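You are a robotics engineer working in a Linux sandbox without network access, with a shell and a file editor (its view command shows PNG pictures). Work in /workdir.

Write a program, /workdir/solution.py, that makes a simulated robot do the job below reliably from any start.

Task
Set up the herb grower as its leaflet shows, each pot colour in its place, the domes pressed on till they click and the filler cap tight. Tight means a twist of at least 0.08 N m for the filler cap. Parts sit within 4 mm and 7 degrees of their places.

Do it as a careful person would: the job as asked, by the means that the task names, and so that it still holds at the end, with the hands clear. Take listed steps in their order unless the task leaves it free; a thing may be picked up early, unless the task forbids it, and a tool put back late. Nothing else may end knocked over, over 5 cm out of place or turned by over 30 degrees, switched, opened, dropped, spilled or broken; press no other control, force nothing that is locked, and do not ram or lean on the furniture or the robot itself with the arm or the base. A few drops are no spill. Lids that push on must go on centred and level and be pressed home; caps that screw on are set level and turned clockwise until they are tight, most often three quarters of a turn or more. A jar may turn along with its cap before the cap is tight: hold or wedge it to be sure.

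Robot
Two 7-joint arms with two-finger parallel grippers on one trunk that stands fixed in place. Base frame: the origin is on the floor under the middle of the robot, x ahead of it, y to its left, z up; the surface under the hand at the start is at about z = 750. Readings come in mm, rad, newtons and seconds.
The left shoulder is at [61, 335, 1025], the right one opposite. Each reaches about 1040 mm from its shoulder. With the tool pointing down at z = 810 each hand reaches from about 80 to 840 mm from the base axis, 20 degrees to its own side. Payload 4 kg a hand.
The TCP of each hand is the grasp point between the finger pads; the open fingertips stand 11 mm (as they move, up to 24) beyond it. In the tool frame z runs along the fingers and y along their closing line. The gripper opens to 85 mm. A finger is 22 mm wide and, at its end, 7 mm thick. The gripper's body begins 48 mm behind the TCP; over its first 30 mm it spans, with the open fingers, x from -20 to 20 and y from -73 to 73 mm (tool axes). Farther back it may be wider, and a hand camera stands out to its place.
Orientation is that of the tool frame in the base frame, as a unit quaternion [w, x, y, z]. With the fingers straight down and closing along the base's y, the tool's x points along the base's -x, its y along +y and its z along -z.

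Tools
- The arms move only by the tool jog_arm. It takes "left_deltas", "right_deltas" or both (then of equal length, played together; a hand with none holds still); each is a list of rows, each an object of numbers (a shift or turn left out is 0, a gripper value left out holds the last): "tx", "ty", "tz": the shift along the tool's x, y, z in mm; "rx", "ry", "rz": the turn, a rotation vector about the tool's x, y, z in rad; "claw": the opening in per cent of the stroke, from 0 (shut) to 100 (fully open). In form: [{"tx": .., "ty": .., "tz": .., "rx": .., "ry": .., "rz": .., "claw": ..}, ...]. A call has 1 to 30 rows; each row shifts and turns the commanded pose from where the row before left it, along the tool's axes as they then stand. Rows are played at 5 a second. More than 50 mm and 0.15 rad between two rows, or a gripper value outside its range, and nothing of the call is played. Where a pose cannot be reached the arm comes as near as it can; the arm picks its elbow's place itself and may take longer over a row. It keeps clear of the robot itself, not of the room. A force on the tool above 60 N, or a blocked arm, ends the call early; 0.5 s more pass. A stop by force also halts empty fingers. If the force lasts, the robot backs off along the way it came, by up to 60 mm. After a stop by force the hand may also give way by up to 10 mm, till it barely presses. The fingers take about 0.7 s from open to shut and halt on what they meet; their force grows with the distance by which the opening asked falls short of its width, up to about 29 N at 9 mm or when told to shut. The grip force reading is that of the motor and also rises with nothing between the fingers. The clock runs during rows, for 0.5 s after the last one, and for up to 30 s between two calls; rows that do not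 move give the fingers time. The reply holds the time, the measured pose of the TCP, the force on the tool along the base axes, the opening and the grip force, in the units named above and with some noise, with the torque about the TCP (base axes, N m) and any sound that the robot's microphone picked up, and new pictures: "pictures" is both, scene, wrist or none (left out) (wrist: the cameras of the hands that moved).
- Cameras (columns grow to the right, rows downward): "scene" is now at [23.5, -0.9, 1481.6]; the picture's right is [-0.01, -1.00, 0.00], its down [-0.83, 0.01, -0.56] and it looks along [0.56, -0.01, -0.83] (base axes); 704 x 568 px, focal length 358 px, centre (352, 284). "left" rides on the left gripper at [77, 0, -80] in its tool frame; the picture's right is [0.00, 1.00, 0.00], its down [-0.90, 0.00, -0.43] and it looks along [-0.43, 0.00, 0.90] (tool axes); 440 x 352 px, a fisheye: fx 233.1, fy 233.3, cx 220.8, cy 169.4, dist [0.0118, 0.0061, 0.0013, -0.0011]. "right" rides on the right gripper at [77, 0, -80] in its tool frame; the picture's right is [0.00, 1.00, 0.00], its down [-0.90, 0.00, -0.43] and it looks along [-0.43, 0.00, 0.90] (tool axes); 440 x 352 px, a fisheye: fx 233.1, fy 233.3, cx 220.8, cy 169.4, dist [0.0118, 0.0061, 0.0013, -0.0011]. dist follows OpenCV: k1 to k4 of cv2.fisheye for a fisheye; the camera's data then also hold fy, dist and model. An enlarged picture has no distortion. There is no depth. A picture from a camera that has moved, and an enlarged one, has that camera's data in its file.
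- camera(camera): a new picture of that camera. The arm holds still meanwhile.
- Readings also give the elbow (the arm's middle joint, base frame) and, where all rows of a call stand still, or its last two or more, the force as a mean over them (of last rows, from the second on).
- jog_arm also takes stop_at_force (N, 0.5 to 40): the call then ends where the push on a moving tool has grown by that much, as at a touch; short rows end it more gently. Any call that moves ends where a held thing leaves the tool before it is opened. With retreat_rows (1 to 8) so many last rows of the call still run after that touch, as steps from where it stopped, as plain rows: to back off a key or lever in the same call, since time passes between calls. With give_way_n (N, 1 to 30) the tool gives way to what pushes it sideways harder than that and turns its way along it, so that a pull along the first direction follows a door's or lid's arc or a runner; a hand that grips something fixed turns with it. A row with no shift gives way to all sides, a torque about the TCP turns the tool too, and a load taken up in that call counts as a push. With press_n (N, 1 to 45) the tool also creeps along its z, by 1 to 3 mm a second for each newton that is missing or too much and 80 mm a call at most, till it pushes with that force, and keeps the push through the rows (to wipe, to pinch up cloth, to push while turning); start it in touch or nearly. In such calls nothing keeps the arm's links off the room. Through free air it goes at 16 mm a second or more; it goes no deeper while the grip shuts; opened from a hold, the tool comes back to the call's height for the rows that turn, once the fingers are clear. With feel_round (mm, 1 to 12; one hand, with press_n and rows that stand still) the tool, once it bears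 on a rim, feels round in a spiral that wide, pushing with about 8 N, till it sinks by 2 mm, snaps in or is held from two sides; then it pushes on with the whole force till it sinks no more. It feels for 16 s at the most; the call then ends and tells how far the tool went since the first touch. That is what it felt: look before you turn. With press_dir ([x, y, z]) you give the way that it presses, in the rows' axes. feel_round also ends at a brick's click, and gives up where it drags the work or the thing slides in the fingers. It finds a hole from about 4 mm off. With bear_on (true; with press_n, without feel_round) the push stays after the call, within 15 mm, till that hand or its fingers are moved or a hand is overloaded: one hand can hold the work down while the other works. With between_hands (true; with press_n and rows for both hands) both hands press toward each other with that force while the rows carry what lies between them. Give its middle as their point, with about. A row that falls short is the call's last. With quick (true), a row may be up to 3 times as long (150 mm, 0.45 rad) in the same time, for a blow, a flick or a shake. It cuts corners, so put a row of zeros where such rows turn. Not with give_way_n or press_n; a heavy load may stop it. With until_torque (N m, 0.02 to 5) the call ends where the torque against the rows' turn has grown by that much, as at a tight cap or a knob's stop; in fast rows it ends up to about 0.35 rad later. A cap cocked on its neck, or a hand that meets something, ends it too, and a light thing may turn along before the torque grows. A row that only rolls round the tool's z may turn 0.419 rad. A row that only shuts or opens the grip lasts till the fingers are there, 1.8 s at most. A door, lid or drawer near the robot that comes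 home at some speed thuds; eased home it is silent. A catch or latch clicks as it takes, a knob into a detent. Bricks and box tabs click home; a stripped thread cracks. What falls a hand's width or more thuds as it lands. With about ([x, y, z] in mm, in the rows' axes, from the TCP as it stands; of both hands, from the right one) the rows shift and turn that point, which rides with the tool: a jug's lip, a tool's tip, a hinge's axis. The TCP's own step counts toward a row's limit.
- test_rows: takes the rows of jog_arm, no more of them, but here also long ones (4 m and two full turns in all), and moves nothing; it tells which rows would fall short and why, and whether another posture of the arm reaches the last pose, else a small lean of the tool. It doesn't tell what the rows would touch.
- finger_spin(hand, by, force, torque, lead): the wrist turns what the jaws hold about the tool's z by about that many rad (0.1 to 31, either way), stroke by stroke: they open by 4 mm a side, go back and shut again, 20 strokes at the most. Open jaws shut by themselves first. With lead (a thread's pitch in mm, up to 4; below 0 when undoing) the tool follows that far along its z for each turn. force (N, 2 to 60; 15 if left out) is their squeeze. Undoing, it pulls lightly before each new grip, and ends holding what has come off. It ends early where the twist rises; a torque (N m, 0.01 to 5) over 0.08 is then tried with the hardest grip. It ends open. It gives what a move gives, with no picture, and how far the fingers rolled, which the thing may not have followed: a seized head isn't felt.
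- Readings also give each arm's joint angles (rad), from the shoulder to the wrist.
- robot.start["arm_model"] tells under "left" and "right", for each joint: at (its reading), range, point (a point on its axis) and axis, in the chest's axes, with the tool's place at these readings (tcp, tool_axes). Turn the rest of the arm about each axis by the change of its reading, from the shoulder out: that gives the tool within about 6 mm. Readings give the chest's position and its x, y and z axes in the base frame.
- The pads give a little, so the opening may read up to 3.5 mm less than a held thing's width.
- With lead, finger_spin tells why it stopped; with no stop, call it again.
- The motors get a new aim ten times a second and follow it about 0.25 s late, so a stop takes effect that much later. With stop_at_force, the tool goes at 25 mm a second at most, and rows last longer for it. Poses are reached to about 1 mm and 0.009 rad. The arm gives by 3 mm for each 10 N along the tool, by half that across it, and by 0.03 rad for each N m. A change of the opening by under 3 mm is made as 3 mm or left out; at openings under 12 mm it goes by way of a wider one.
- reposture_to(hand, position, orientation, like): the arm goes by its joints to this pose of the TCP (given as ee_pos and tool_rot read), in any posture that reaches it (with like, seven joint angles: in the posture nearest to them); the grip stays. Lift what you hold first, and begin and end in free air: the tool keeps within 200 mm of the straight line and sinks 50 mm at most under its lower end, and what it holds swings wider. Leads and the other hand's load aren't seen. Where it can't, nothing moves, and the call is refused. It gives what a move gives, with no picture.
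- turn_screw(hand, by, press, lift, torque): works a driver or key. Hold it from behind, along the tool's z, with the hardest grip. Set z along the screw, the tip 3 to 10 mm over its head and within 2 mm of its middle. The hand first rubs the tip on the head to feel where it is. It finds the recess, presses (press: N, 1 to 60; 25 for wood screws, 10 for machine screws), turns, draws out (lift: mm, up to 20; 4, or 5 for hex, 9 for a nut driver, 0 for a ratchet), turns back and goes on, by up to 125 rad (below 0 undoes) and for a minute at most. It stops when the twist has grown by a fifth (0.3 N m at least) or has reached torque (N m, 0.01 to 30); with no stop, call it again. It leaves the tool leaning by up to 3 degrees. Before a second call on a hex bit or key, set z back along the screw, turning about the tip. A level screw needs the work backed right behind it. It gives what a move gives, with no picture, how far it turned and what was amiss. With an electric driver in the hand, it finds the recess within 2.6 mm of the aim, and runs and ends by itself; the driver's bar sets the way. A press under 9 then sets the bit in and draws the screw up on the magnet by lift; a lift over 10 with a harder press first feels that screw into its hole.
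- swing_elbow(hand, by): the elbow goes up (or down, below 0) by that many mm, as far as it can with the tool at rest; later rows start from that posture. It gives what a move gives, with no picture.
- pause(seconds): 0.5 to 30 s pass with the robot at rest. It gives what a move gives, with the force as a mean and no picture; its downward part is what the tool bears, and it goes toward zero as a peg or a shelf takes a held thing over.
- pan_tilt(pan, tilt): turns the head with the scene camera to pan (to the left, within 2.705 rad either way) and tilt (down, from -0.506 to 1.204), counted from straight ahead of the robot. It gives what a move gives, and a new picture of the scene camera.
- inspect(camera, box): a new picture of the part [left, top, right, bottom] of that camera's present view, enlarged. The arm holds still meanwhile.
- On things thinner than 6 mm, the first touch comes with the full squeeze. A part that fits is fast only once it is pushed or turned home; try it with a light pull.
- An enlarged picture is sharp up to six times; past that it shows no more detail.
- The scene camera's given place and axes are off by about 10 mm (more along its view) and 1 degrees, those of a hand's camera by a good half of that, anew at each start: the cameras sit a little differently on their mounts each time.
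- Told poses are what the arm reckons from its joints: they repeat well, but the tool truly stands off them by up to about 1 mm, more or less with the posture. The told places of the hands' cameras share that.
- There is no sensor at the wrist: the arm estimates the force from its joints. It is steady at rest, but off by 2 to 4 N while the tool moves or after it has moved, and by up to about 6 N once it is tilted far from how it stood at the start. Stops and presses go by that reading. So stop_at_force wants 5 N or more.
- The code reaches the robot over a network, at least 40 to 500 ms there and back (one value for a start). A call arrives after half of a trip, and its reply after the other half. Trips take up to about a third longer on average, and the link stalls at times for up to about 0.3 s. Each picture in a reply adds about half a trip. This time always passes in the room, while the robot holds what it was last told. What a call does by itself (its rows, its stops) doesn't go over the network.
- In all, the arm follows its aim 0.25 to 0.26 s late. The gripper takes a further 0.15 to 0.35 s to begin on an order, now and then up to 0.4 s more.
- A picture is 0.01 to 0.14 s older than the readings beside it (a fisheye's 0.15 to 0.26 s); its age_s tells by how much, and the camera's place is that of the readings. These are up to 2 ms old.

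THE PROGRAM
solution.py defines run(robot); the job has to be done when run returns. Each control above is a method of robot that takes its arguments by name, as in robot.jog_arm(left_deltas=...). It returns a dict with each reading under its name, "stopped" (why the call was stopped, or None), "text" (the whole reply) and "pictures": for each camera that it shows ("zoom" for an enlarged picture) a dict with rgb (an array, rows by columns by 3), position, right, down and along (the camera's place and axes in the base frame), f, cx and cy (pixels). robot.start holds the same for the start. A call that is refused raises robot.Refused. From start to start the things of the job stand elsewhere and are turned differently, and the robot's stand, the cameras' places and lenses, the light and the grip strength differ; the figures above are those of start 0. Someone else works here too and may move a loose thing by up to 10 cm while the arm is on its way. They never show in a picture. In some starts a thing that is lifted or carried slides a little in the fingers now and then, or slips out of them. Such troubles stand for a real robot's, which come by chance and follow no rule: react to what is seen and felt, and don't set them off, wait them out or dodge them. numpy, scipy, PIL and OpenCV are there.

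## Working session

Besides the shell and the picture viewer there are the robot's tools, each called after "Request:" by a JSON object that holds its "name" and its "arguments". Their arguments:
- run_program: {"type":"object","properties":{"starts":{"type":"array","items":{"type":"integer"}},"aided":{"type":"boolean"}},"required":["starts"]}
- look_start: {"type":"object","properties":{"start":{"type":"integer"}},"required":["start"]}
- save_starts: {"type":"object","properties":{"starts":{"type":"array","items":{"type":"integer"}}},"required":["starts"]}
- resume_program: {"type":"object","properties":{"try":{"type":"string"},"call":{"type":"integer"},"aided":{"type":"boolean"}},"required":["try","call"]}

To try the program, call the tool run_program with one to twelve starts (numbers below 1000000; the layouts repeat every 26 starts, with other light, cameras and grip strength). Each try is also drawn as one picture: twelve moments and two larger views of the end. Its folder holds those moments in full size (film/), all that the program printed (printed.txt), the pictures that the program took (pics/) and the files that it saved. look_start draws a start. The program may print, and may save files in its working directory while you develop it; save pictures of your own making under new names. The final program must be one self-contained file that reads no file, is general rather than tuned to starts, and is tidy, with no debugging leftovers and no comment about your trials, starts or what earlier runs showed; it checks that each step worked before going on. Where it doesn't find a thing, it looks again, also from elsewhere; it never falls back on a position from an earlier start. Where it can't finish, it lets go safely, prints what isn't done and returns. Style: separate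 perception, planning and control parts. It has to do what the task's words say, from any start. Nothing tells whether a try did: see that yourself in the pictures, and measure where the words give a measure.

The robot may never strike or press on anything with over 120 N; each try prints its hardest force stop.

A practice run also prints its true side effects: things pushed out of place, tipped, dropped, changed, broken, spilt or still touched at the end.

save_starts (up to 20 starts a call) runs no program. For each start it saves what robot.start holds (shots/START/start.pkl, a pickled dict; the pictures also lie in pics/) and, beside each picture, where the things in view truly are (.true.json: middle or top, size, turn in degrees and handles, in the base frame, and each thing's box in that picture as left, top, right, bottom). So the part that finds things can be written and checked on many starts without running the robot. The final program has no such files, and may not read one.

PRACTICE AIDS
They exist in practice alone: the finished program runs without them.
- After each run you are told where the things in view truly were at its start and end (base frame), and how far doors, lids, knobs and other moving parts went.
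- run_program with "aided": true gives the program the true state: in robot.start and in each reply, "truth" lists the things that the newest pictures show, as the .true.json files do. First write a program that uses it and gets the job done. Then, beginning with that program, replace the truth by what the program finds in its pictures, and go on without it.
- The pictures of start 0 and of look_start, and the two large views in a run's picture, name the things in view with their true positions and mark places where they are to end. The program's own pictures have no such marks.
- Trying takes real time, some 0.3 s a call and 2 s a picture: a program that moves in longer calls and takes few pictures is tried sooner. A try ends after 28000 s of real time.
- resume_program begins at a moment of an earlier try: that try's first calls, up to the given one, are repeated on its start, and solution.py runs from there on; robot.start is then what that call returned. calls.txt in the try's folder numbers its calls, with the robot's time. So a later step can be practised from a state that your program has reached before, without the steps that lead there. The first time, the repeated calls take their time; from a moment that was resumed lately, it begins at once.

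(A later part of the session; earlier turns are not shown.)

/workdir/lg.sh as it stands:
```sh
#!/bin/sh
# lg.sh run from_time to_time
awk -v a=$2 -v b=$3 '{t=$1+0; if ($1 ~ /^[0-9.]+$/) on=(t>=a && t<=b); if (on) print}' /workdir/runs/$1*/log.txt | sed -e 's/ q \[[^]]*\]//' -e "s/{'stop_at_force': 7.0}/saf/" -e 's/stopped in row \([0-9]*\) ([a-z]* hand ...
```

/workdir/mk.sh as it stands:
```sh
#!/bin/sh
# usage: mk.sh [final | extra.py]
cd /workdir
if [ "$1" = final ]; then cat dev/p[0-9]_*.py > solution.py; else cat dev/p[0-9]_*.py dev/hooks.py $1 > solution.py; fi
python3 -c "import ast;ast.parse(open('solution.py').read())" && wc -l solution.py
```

```bash
cd /workdir && ./lg.sh 038_start120 420 800 190 | grep -v "test_rows" | grep -E "^ *[0-9]+\.[0-9] " | grep -v notice | cut -c1-175 | head -150
```

```text
 424.2 #216 l 17 [421.2 -73.2 851.4] yaw -120 tilt 0 F [1.8, -2.6, 1.4] g 84.8 
 428.0 #219 l 15 [420.7 -72.8 851.1] yaw 150 tilt 0 F [0.4, -2.0, 0.6] g 84.8 
 428.0 study [214, 217, 220] 4.8s green pot [421.1 -72.5 768.7] -> [420.9 -72.7 768.7] tilt 77 bottom 750.0 0.74 true-err [-0.1 1.3 0.7] tilt 78 yaw 88.0
 428.0 plan green pot [420.9 -72.7 768.7] 0.2s cost 3.0 side 1 pick [399.1 -67.1 786.4] yaw -14 tilt 15 gap 71 drop 9.4 -> seat [649.1 96.8 835.9] yaw 90 tilt -62
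 439.7 #222 l 30 [399.3 -66.4 833.9] yaw -15 tilt 15 F [1.9, 0.0, 1.7] g 70.8 
 439.7 fit 223 green pot q 0.87 moved [ 0.3 0.5 -0. ] [-0. -0. 1.2] true-err [0.2 1.7 0.7] tilt 78 yaw 88.0
 442.9 #224 l 12 {'stop_at_force': 7} [399.9 -67. 786.6] yaw -14 tilt 15 F [1.1, -1.2, 0.8] g 70.8 
 444.8 #225 l 1 [399.3 -67.1 787.2] yaw -14 tilt 15 F [1.2, -1.9, 1.4] g 40.0 
 449.6 #227 l 21 [648.6 98. 899.7] yaw 90 tilt -63 F [-0.1, 0.2, 3.2] g 40.0 
 449.6 fit 228 green pot q 0.62 moved [ 0.2 0. -0.1] [-0. 0. 0.] true-err [-0.2 0.8 0.5] tilt 5 yaw -139.0
 449.6 fit 228 green pot q 0.80 moved [-0.1 0.7 -0.3] [0.5 0.1 0. ] true-err [-0.6 -1.1 0.4] tilt 5 yaw -139.0
 449.6 fit 228 pot deck q 0.83 moved [ 0.2 -0.1 0. ] [ 0. -0. -0.] true-err [-1.2 -2.5 0. ] tilt 0 yaw -90.0
 449.6 fit 228 pot deck q 0.91 moved [0. 1.2 0.5] [-0. -0. 0.] true-err [-1.2 -1.3 0.5] tilt 0 yaw -90.0
 451.2 #229 l 3 [649.4 95.1 883.1] yaw 90 tilt -62 F [-1.1, 0.1, 1.6] g 40.0 
 453.1 #230 l 6 {'stop_at_force': 7} [648.3 95.1 876.3] yaw 90 tilt -62 F [-0.6, -0.5, 4.8] g 40.0 TOUCH6 
 454.2 #231 l 3 {'stop_at_force': 7} [648.7 95.5 876. ] yaw 90 tilt -63 F [-1.1, 1.1, 9.2] g 40.0 
 455.4 #232 l 8 {'stop_at_force': 7} [648.4 95. 875.7] yaw 90 tilt -62 F [0.0, 0.9, 3.6] g 40.0 TOUCH3 
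 456.9 #233 l 13 {'stop_at_force': 7} [648.8 96. 875.4] yaw 90 tilt -62 F [-0.2, 0.5, 4.4] g 40.0 TOUCH4 
 458.4 #234 l 5 {'press_n': 6} [648.8 96.2 875.3] yaw 90 tilt -62 F [-0.3, 0.8, 6.0] g 40.0 
 475.6 #235 l 5 {'press_n': 8, 'feel_round': 3} [647.6 95.7 872.7] yaw 88 tilt -62 F [2.9, 2.2, 10.6] g 40.0 {'went': [-1.1, -0.6, -2.3]} 
 476.7 #236 l 3 [645.2 94.7 878.3] yaw 89 tilt -62 F [-0.2, 1.3, 1.4] g 40.0 
 478.1 #238 l 4 [649. 95.3 901.1] yaw 90 tilt -62 F [2.2, 1.8, 2.5] g 40.0 
 478.1 fit 239 green pot q 0.56 moved [ 0.2 0.1 -0.4] [-0. -0.2 -0. ] true-err [0.4 3.7 0.8] tilt 16 yaw -139.0
 478.1 fit 239 green pot q 0.84 moved [-0.4 0.6 -0.3] [ 0.2 -0. -0. ] true-err [-0.3 -3.4 0.4] tilt 16 yaw -139.0
 478.1 fit 239 pot deck q 0.82 moved [ 0.4 -0.2 0. ] [ 0. -0. -0.] true-err [-1.4 -1.2 0. ] tilt 0 yaw -90.0
 478.1 fit 239 pot deck q 0.85 moved [0. 0.3 0.2] [0. 0. 0.] true-err [-1.4 -0.8 0.2] tilt 0 yaw -90.0
 479.9 #240 l 4 [646.8 96.2 880.8] yaw 90 tilt -62 F [-1.1, 2.7, 1.5] g 40.0 
 481.9 #241 l 6 {'stop_at_force': 7} [647.2 96.8 872.6] yaw 90 tilt -62 F [-1.4, -0.6, 5.8] g 40.0 TOUCH6 
 483.3 #242 l 2 {'stop_at_force': 7} [647. 96.3 872.8] yaw 90 tilt -62 F [1.1, 3.9, 3.9] g 40.0 TOUCH2 
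 484.9 #243 l 5 {'press_n': 6} [647.5 96.1 872.8] yaw 90 tilt -62 F [0.2, 5.7, 6.8] g 40.0 
 501.8 #244 l 5 {'press_n': 8, 'feel_round': 3} [646.5 97.1 870.6] yaw 92 tilt -63 F [-0.8, 2.9, 10.2] g 40.0 {'went': [-0.4, 1.1, -2.3]} 
 503.0 #245 l 3 [646. 96.6 876.8] yaw 92 tilt -62 F [2.4, 1.9, -0.5] g 40.0 
 504.4 #247 l 4 [647.7 96.4 898.7] yaw 90 tilt -63 F [1.2, 0.2, 0.6] g 40.0 
 504.4 fit 248 green pot q 0.57 moved [-0.1 0.1 -0.6] [-0. -0. -0.] true-err [-0.1 3.4 -0.3] tilt 19 yaw -139.0
 504.4 fit 248 green pot q 0.66 moved [-0.1 -0.1 0.2] [-0.6 0.2 -0. ] true-err [-0.1 -8.4 2. ] tilt 19 yaw -139.0
 504.4 fit 248 pot deck q 0.84 moved [-0.2 -0.1 0. ] [-0. -0. 0.] true-err [-1.5 -1.3 0. ] tilt 0 yaw -90.0
 504.4 fit 248 pot deck q 0.92 moved [-0.2 1.2 0.5] [-0. -0. 0.] true-err [-1.7 -0.1 0.5] tilt 0 yaw -90.0
 505.9 #249 l 3 [648.1 94.6 879.5] yaw 90 tilt -62 F [0.6, 0.3, 2.5] g 40.0 
 507.7 #250 l 6 {'stop_at_force': 7} [648.8 95.7 871.4] yaw 90 tilt -62 F [-0.5, 1.9, 7.5] g 40.0 
 508.9 #251 l 8 {'stop_at_force': 7} [648.7 95.8 871.3] yaw 90 tilt -62 F [-0.2, 2.0, 5.6] g 40.0 TOUCH3 
 510.3 #252 l 12 {'stop_at_force': 7} [647.5 94.8 871.4] yaw 90 tilt -62 F [0.6, 2.7, 3.9] g 40.0 TOUCH4 
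 511.8 #253 l 5 {'press_n': 6} [647.3 94.8 871.2] yaw 90 tilt -62 F [1.4, 3.6, 5.4] g 40.0 
 513.0 #254 l 3 [647.4 93.2 877.2] yaw 90 tilt -62 F [-0.3, 1.9, 2.8] g 40.0 
 514.1 #255 l 3 [648.1 97.3 879.3] yaw 90 tilt -62 F [0.1, 1.0, 2.5] g 40.0 
 515.9 #256 l 6 {'stop_at_force': 7} [648.4 98.6 870. ] yaw 90 tilt -62 F [1.5, 1.6, 6.2] g 40.0 
 517.0 #257 l 7 {'stop_at_force': 7} [648.4 98.8 870. ] yaw 90 tilt -62 F [1.5, 0.3, 5.5] g 40.0 TOUCH3 
 518.1 #258 l 12 {'stop_at_force': 7} [648.5 98.1 870.4] yaw 90 tilt -62 F [-0.8, 4.0, 5.3] g 40.0 TOUCH3 
 519.6 #259 l 5 {'press_n': 6} [647.3 97.4 870.8] yaw 90 tilt -62 F [0.6, 3.0, 5.5] g 40.0 
 520.8 #260 l 3 [647.3 97. 879.1] yaw 90 tilt -62 F [-0.3, 1.3, 0.8] g 40.0 
 522.1 #261 l 3 [649.3 95.2 880.1] yaw 90 tilt -62 F [-0.6, 2.7, 3.0] g 40.0 
 524.2 #262 l 6 {'stop_at_force': 7} [649.9 96.2 871. ] yaw 90 tilt -63 F [0.5, 1.8, 6.5] g 40.0 TOUCH6 
 525.1 #263 l 2 {'stop_at_force': 7} [650.1 95.7 871.2] yaw 90 tilt -62 F [-0.9, 3.2, 8.2] g 40.0 
 526.4 #264 l 8 {'stop_at_force': 7} [650.2 96.3 870.8] yaw 90 tilt -62 F [0.5, 2.4, 4.9] g 40.0 TOUCH4 
 527.7 #265 l 12 {'stop_at_force': 7} [649. 95.5 871.1] yaw 90 tilt -62 F [2.3, 2.0, 4.1] g 40.0 TOUCH4 
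 529.3 #266 l 5 {'press_n': 6} [648.9 95.5 871. ] yaw 90 tilt -62 F [1.0, 3.1, 5.9] g 40.0 
 530.4 #267 l 3 [648. 94.1 877.4] yaw 90 tilt -62 F [-0.4, 0.8, 1.9] g 40.0 
 531.6 #268 l 3 [647.2 97. 879.7] yaw 90 tilt -62 F [1.7, 1.6, 2.2] g 40.0 
 533.3 #269 l 6 {'stop_at_force': 7} [647.1 97.2 870.6] yaw 90 tilt -62 F [-0.1, 2.0, 6.5] g 40.0 
 534.6 #270 l 8 {'stop_at_force': 7} [647. 97.6 870.1] yaw 90 tilt -62 F [-0.4, 3.6, 3.6] g 40.0 TOUCH4 
 535.9 #271 l 12 {'stop_at_force': 7} [646.7 97.4 870.3] yaw 90 tilt -62 F [0.4, 1.9, 2.8] g 40.0 TOUCH4 
 537.4 #272 l 5 {'press_n': 6} [646.8 97.3 870.3] yaw 90 tilt -62 F [1.1, 3.0, 6.3] g 40.0 
 538.6 #273 l 3 [646.4 96.6 877.8] yaw 90 tilt -62 F [0.8, 0.6, 2.7] g 40.0 
 539.8 #274 l 3 [649.2 97.3 879.6] yaw 90 tilt -62 F [0.7, 2.4, 3.8] g 40.0 
 541.5 #275 l 6 {'stop_at_force': 7} [649.7 96.6 870.3] yaw 90 tilt -62 F [0.3, 2.0, 7.2] g 40.0 
 542.8 #276 l 7 {'stop_at_force': 7} [650.2 97.9 869.6] yaw 90 tilt -63 F [0.2, 2.9, 5.6] g 40.0 TOUCH4 
 544.2 #277 l 11 {'stop_at_force': 7} [649.2 97.3 870. ] yaw 90 tilt -62 F [0.1, 4.3, 3.1] g 40.0 TOUCH4 
 545.8 #278 l 5 {'press_n': 6} [649.2 96.9 870.1] yaw 90 tilt -62 F [0.3, 3.6, 8.5] g 40.0 
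 546.9 #279 l 3 [648.9 96.3 877.1] yaw 90 tilt -62 F [1.0, 0.0, 2.7] g 40.0 
 548.1 #280 l 3 [646.7 95.1 879.2] yaw 90 tilt -62 F [0.0, 1.1, 1.7] g 40.0 
 550.2 #281 l 6 {'stop_at_force': 7} [646.8 96.1 870.4] yaw 90 tilt -62 F [0.8, 1.1, 6.4] g 40.0 TOUCH6 
 551.0 #282 l 1 {'stop_at_force': 7} [646.6 96. 870.3] yaw 90 tilt -62 F [-1.1, 1.9, 6.8] g 40.0 
 552.2 #283 l 7 {'stop_at_force': 7} [647. 95.9 870.4] yaw 90 tilt -62 F [1.2, 4.6, 6.7] g 40.0 TOUCH3 
 553.6 #284 l 12 {'stop_at_force': 7} [647.3 96. 870.5] yaw 90 tilt -62 F [0.5, 2.6, 5.1] g 40.0 TOUCH4 
 555.2 #285 l 5 {'press_n': 6} [647.3 95.8 870.5] yaw 90 tilt -62 F [0.3, 3.0, 6.1] g 40.0 
 556.3 #286 l 3 [646.8 94.7 879. ] yaw 90 tilt -62 F [0.6, -0.5, 0.3] g 40.0 
 557.6 #288 l 3 [648.4 96.2 897.5] yaw 90 tilt -62 F [1.2, 2.1, 1.9] g 40.0 
 557.6 fit 289 green pot q 0.27 moved [ 0.2 -0.1 0.5] [-0. -0.1 -0. ] true-err [ 0.7 6.7 -3.4] tilt 27 yaw -141.0
 557.6 fit 289 green pot q 0.41 moved [-0.2 0.2 -0.3] [ 0.7 0. -0. ] true-err [ 0.3 -1.3 1. ] tilt 27 yaw -141.0
 557.6 fit 289 pot deck q 0.86 moved [-0.1 0.2 0. ] [-0. -0. 0.] true-err [-1.1 -1.6 0. ] tilt 0 yaw -90.0
 557.6 fit 289 pot deck q 0.95 moved [-0.1 0.9 0.4] [-0. 0. 0.] true-err [-1.2 -0.7 0.4] tilt 0 yaw -90.0
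 559.3 #290 l 3 [647.8 93. 879.5] yaw 90 tilt -62 F [2.6, 0.4, 2.8] g 40.0 
 561.0 #291 l 6 {'stop_at_force': 7} [647.8 93.8 871.4] yaw 90 tilt -63 F [-0.6, 0.7, 8.6] g 40.0 
 562.2 #292 l 8 {'stop_at_force': 7} [648. 93.4 871.6] yaw 90 tilt -62 F [-0.7, 2.9, 4.7] g 40.0 TOUCH3 
 563.5 #293 l 12 {'stop_at_force': 7} [647.4 93. 872.1] yaw 90 tilt -62 F [1.1, 4.4, 4.3] g 40.0 TOUCH4 
 565.0 #294 l 5 {'press_n': 6} [647.2 93. 872.1] yaw 90 tilt -62 F [0.1, 4.2, 6.4] g 40.0 
 566.1 #295 l 3 [646.9 91.9 878. ] yaw 90 tilt -62 F [1.5, 0.1, 2.8] g 40.0 
 567.3 #296 l 3 [647.5 99. 880.2] yaw 90 tilt -62 F [0.1, 1.5, 5.0] g 40.0 
 569.0 #297 l 6 {'stop_at_force': 7} [647.4 99.1 868.7] yaw 90 tilt -62 F [1.5, 1.0, 4.1] g 40.0 
 570.2 #298 l 7 {'stop_at_force': 7} [647.6 100.4 867.8] yaw 90 tilt -62 F [-0.1, 1.7, 3.4] g 40.0 TOUCH3 
 571.5 #299 l 11 {'stop_at_force': 7} [648.4 99.5 868.5] yaw 90 tilt -62 F [0.1, 3.0, 4.6] g 40.0 TOUCH4 
 573.0 #300 l 5 {'press_n': 6} [648.2 99. 868.7] yaw 90 tilt -62 F [-0.5, 3.7, 5.9] g 40.0 
 574.2 #301 l 3 [647.7 97.4 878.6] yaw 90 tilt -62 F [-0.2, 1.3, 1.3] g 40.0 
 575.4 #302 l 3 [649. 93.7 879.4] yaw 90 tilt -62 F [0.7, 2.3, 0.6] g 40.0 
 577.1 #303 l 6 {'stop_at_force': 7} [649.1 94. 871.6] yaw 90 tilt -63 F [-0.5, 1.3, 6.3] g 40.0 
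 578.3 #304 l 8 {'stop_at_force': 7} [649.2 93.8 871.6] yaw 90 tilt -62 F [0.5, 3.3, 4.4] g 40.0 TOUCH3 
 579.6 #305 l 12 {'stop_at_force': 7} [649.3 93.6 871.7] yaw 90 tilt -62 F [-2.6, 3.0, 3.6] g 40.0 TOUCH4 
 581.2 #306 l 5 {'press_n': 6} [649.5 93.6 871.7] yaw 90 tilt -62 F [-3.0, 4.0, 6.2] g 40.0 
 582.3 #307 l 3 [649.4 92.7 877.7] yaw 90 tilt -62 F [1.0, 3.0, 1.7] g 40.0 
 583.5 #308 l 3 [645.6 98.9 879.8] yaw 90 tilt -62 F [2.0, 0.7, 2.6] g 40.0 
 585.3 #309 l 6 {'stop_at_force': 7} [646.2 98.5 869. ] yaw 90 tilt -62 F [3.0, 1.6, 5.4] g 40.0 
 586.4 #310 l 7 {'stop_at_force': 7} [646.4 99.6 868.2] yaw 90 tilt -63 F [0.6, 3.7, 5.3] g 40.0 TOUCH3 
 587.7 #311 l 11 {'stop_at_force': 7} [646.8 98.5 868.9] yaw 90 tilt -62 F [0.2, 3.4, 2.6] g 40.0 TOUCH4 
 589.2 #312 l 5 {'press_n': 6} [646.7 98.6 868.8] yaw 90 tilt -62 F [2.3, 4.5, 6.4] g 40.0 
 590.4 #313 l 3 [645.5 97.3 877.3] yaw 90 tilt -62 F [-0.3, -0.6, 2.5] g 40.0 
 591.6 #314 l 3 [650.7 94.3 879.2] yaw 90 tilt -62 F [0.6, 1.0, 3.5] g 40.0 
 593.3 #315 l 6 {'stop_at_force': 7} [650. 95.2 870.8] yaw 90 tilt -63 F [-1.5, 1.6, 7.0] g 40.0 
 594.5 #316 l 8 {'stop_at_force': 7} [650.4 95.3 870.9] yaw 90 tilt -62 F [1.6, 1.3, 3.2] g 40.0 TOUCH3 
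 595.8 #317 l 12 {'stop_at_force': 7} [650.5 95. 871. ] yaw 90 tilt -62 F [0.9, 1.7, 4.0] g 40.0 TOUCH4 
 597.4 #318 l 5 {'press_n': 6} [650.5 95. 871. ] yaw 90 tilt -62 F [0.4, 2.8, 6.1] g 40.0 
 598.5 #319 l 3 [649.6 94. 877.6] yaw 90 tilt -62 F [1.1, 1.0, 1.8] g 40.0 
 599.7 #320 l 3 [645.5 96.8 879.9] yaw 90 tilt -62 F [3.3, 0.6, 1.9] g 40.0 
 601.4 #321 l 6 {'stop_at_force': 7} [644.9 97.7 869.4] yaw 90 tilt -62 F [-0.9, 1.3, 5.7] g 40.0 
 602.7 #322 l 7 {'stop_at_force': 7} [644.6 98.2 869. ] yaw 90 tilt -62 F [0.1, 2.0, 5.9] g 40.0 TOUCH4 
 604.0 #323 l 11 {'stop_at_force': 7} [644.9 98. 869. ] yaw 90 tilt -62 F [-0.1, 1.1, 3.5] g 40.0 TOUCH4 
 605.5 #324 l 5 {'press_n': 6} [645.4 97.9 869.1] yaw 90 tilt -62 F [0.9, 3.3, 5.8] g 40.0 
 606.7 #325 l 3 [645.3 96.5 877.9] yaw 90 tilt -62 F [0.5, 0.9, 0.7] g 40.0 
 607.9 #326 l 3 [650.3 96.4 879.2] yaw 90 tilt -62 F [-0.4, -1.1, 1.5] g 40.0 
 609.6 #327 l 6 {'stop_at_force': 7} [650.6 95.8 870.3] yaw 90 tilt -62 F [1.2, 1.6, 5.6] g 40.0 
 610.7 #328 l 7 {'stop_at_force': 7} [650.5 96.3 869.9] yaw 90 tilt -62 F [1.0, 0.7, 4.1] g 40.0 TOUCH3 
 612.0 #329 l 11 {'stop_at_force': 7} [650.8 96.3 870.1] yaw 90 tilt -62 F [0.8, 2.6, 3.4] g 40.0 TOUCH4 
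 613.6 #330 l 5 {'press_n': 6} [651.1 96.2 870.1] yaw 90 tilt -62 F [0.4, 3.6, 5.9] g 40.0 
 614.7 #331 l 3 [650.8 95.5 877.3] yaw 90 tilt -62 F [1.7, 2.2, 4.3] g 40.0 
 615.9 #332 l 3 [644.8 96.5 880.1] yaw 90 tilt -62 F [0.5, 1.4, 2.7] g 40.0 
 617.6 #333 l 6 {'stop_at_force': 7} [644.7 96.4 870.2] yaw 90 tilt -62 F [1.7, 0.6, 5.3] g 40.0 
 618.7 #334 l 7 {'stop_at_force': 7} [644.8 96.7 869.9] yaw 90 tilt -62 F [0.4, 2.4, 4.5] g 40.0 TOUCH3 
 620.1 #335 l 12 {'stop_at_force': 7} [645. 96.3 870.2] yaw 90 tilt -62 F [-0.8, 0.9, 3.4] g 40.0 TOUCH4 
 621.7 #336 l 5 {'press_n': 6} [644.3 96.3 870.2] yaw 90 tilt -62 F [1.6, 1.6, 6.5] g 40.0 
 622.9 #337 l 3 [644.2 94.9 877.9] yaw 90 tilt -62 F [0.5, -1.6, 1.9] g 40.0 
 624.0 #338 l 3 [650.2 97.4 879.6] yaw 90 tilt -62 F [-1.3, 0.8, 1.7] g 40.0 
 625.8 #339 l 6 {'stop_at_force': 7} [650.4 97.3 869.4] yaw 90 tilt -62 F [1.1, 1.6, 6.8] g 40.0 
 626.9 #340 l 7 {'stop_at_force': 7} [650.3 97.9 869. ] yaw 90 tilt -62 F [-0.2, 2.2, 2.3] g 40.0 TOUCH3 
 628.2 #341 l 11 {'stop_at_force': 7} [650.4 97.9 869. ] yaw 90 tilt -62 F [2.6, 1.8, 3.0] g 40.0 TOUCH3 
 629.7 #342 l 5 {'press_n': 6} [650.5 98. 868.9] yaw 90 tilt -62 F [2.0, 2.9, 5.7] g 40.0 
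 630.9 #343 l 3 [649.8 96.9 877.5] yaw 90 tilt -62 F [2.1, 1.9, 1.1] g 40.0 
 632.0 #344 l 3 [645. 94.8 879.2] yaw 90 tilt -62 F [1.0, 1.9, 2.5] g 40.0 
 633.8 #345 l 6 {'stop_at_force': 7} [645.2 94.9 871. ] yaw 90 tilt -62 F [-0.6, 0.7, 7.7] g 40.0 
 634.9 #346 l 8 {'stop_at_force': 7} [645.4 95. 870.9] yaw 90 tilt -62 F [-0.3, 3.0, 3.9] g 40.0 TOUCH3 
 636.2 #347 l 12 {'stop_at_force': 7} [645.9 95. 870.9] yaw 90 tilt -62 F [1.0, 1.4, 3.8] g 40.0 TOUCH4 
 637.8 #348 l 5 {'press_n': 6} [645.1 94.7 870.9] yaw 90 tilt -62 F [3.3, 1.7, 5.6] g 40.0 
 638.9 #349 l 3 [644.8 93.5 878.6] yaw 90 tilt -62 F [1.7, -1.0, 2.6] g 40.0 
 640.1 #350 l 3 [648.1 98.3 879.5] yaw 90 tilt -62 F [0.6, 1.8, 2.8] g 40.0 
 641.9 #351 l 6 {'stop_at_force': 7} [649.7 99.1 868.5] yaw 90 tilt -62 F [-0.9, 1.1, 4.4] g 40.0 
 643.1 #352 l 7 {'stop_at_force': 7} [649.8 99.6 868. ] yaw 90 tilt -62 F [0.7, 2.1, 6.0] g 40.0 TOUCH3 
 644.4 #353 l 11 {'stop_at_force': 7} [649.6 98.4 868.8] yaw 90 tilt -62 F [2.7, 3.5, 5.0] g 40.0 TOUCH4 
 645.9 #354 l 5 {'press_n': 6} [648.4 97.9 869.2] yaw 90 tilt -62 F [2.6, 2.2, 5.4] g 40.0 
 647.1 #355 l 3 [648.2 97.3 878.6] yaw 90 tilt -62 F [-1.0, 0.5, 3.5] g 40.0 
 648.2 #356 l 3 [646.8 93.7 879.6] yaw 90 tilt -62 F [-1.0, 0.9, 3.0] g 40.0 
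 650.3 #357 l 6 {'stop_at_force': 7} [646. 93.5 871.9] yaw 90 tilt -62 F [-0.2, 1.0, 5.4] g 40.0 TOUCH6 
 651.3 #358 l 2 {'stop_at_force': 7} [646. 93.4 871.9] yaw 90 tilt -62 F [-0.8, 2.6, 7.2] g 40.0 
 652.3 #359 l 8 {'stop_at_force': 7} [646.7 93.6 872. ] yaw 90 tilt -62 F [1.1, 0.5, 3.6] g 40.0 TOUCH3 
```

```bash
cd /workdir && cp -r dev dev_v11 && ./mk.sh final && grep -n -i "truth\|pickle\|imwrite\|open(\|trial\|debug\|start [0-9]\|run 0" solution.py; diff <(cat dev_v10/p[0-9]_*.py) solution.py
```

```text
2362 solution.py
1048a1049,1059
> def front_edge(views):
>     """How far ahead the table begins: where, going from the tank toward the robot, some views stop showing wood."""
>     for x in np.arange(380, 150, -4):
>         spots = box((x,), np.arange(-500, 501, 10), (TABLE,))
>         wood = np.concatenate([sample(view.likeness('wood'), view.project(spots)[None])[0, view.shows(spots)]
>                                for view in views])
>         if wood.sum() < 0.15 * len(wood):
>             break
>     return float(x)
> 
> 
1077c1088
<     def __init__(self, tank):
---
>     def __init__(self, tank, front):
1078a1090
>         self.front = front                      # where the table begins
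1185c1197,1198
<                 if (thing.score > 0.5 and thing.middle[0] > 260 and not self._is_mounted(thing)
---
>                 on_table = thing.middle[0] > self.front + thing.kind.size / 4
>                 if (thing.score > 0.5 and on_table and not self._is_mounted(thing)
1941c1954
<                 self.bench = Bench(tank)
---
>                 self.bench = Bench(tank, front_edge(overhead))
```

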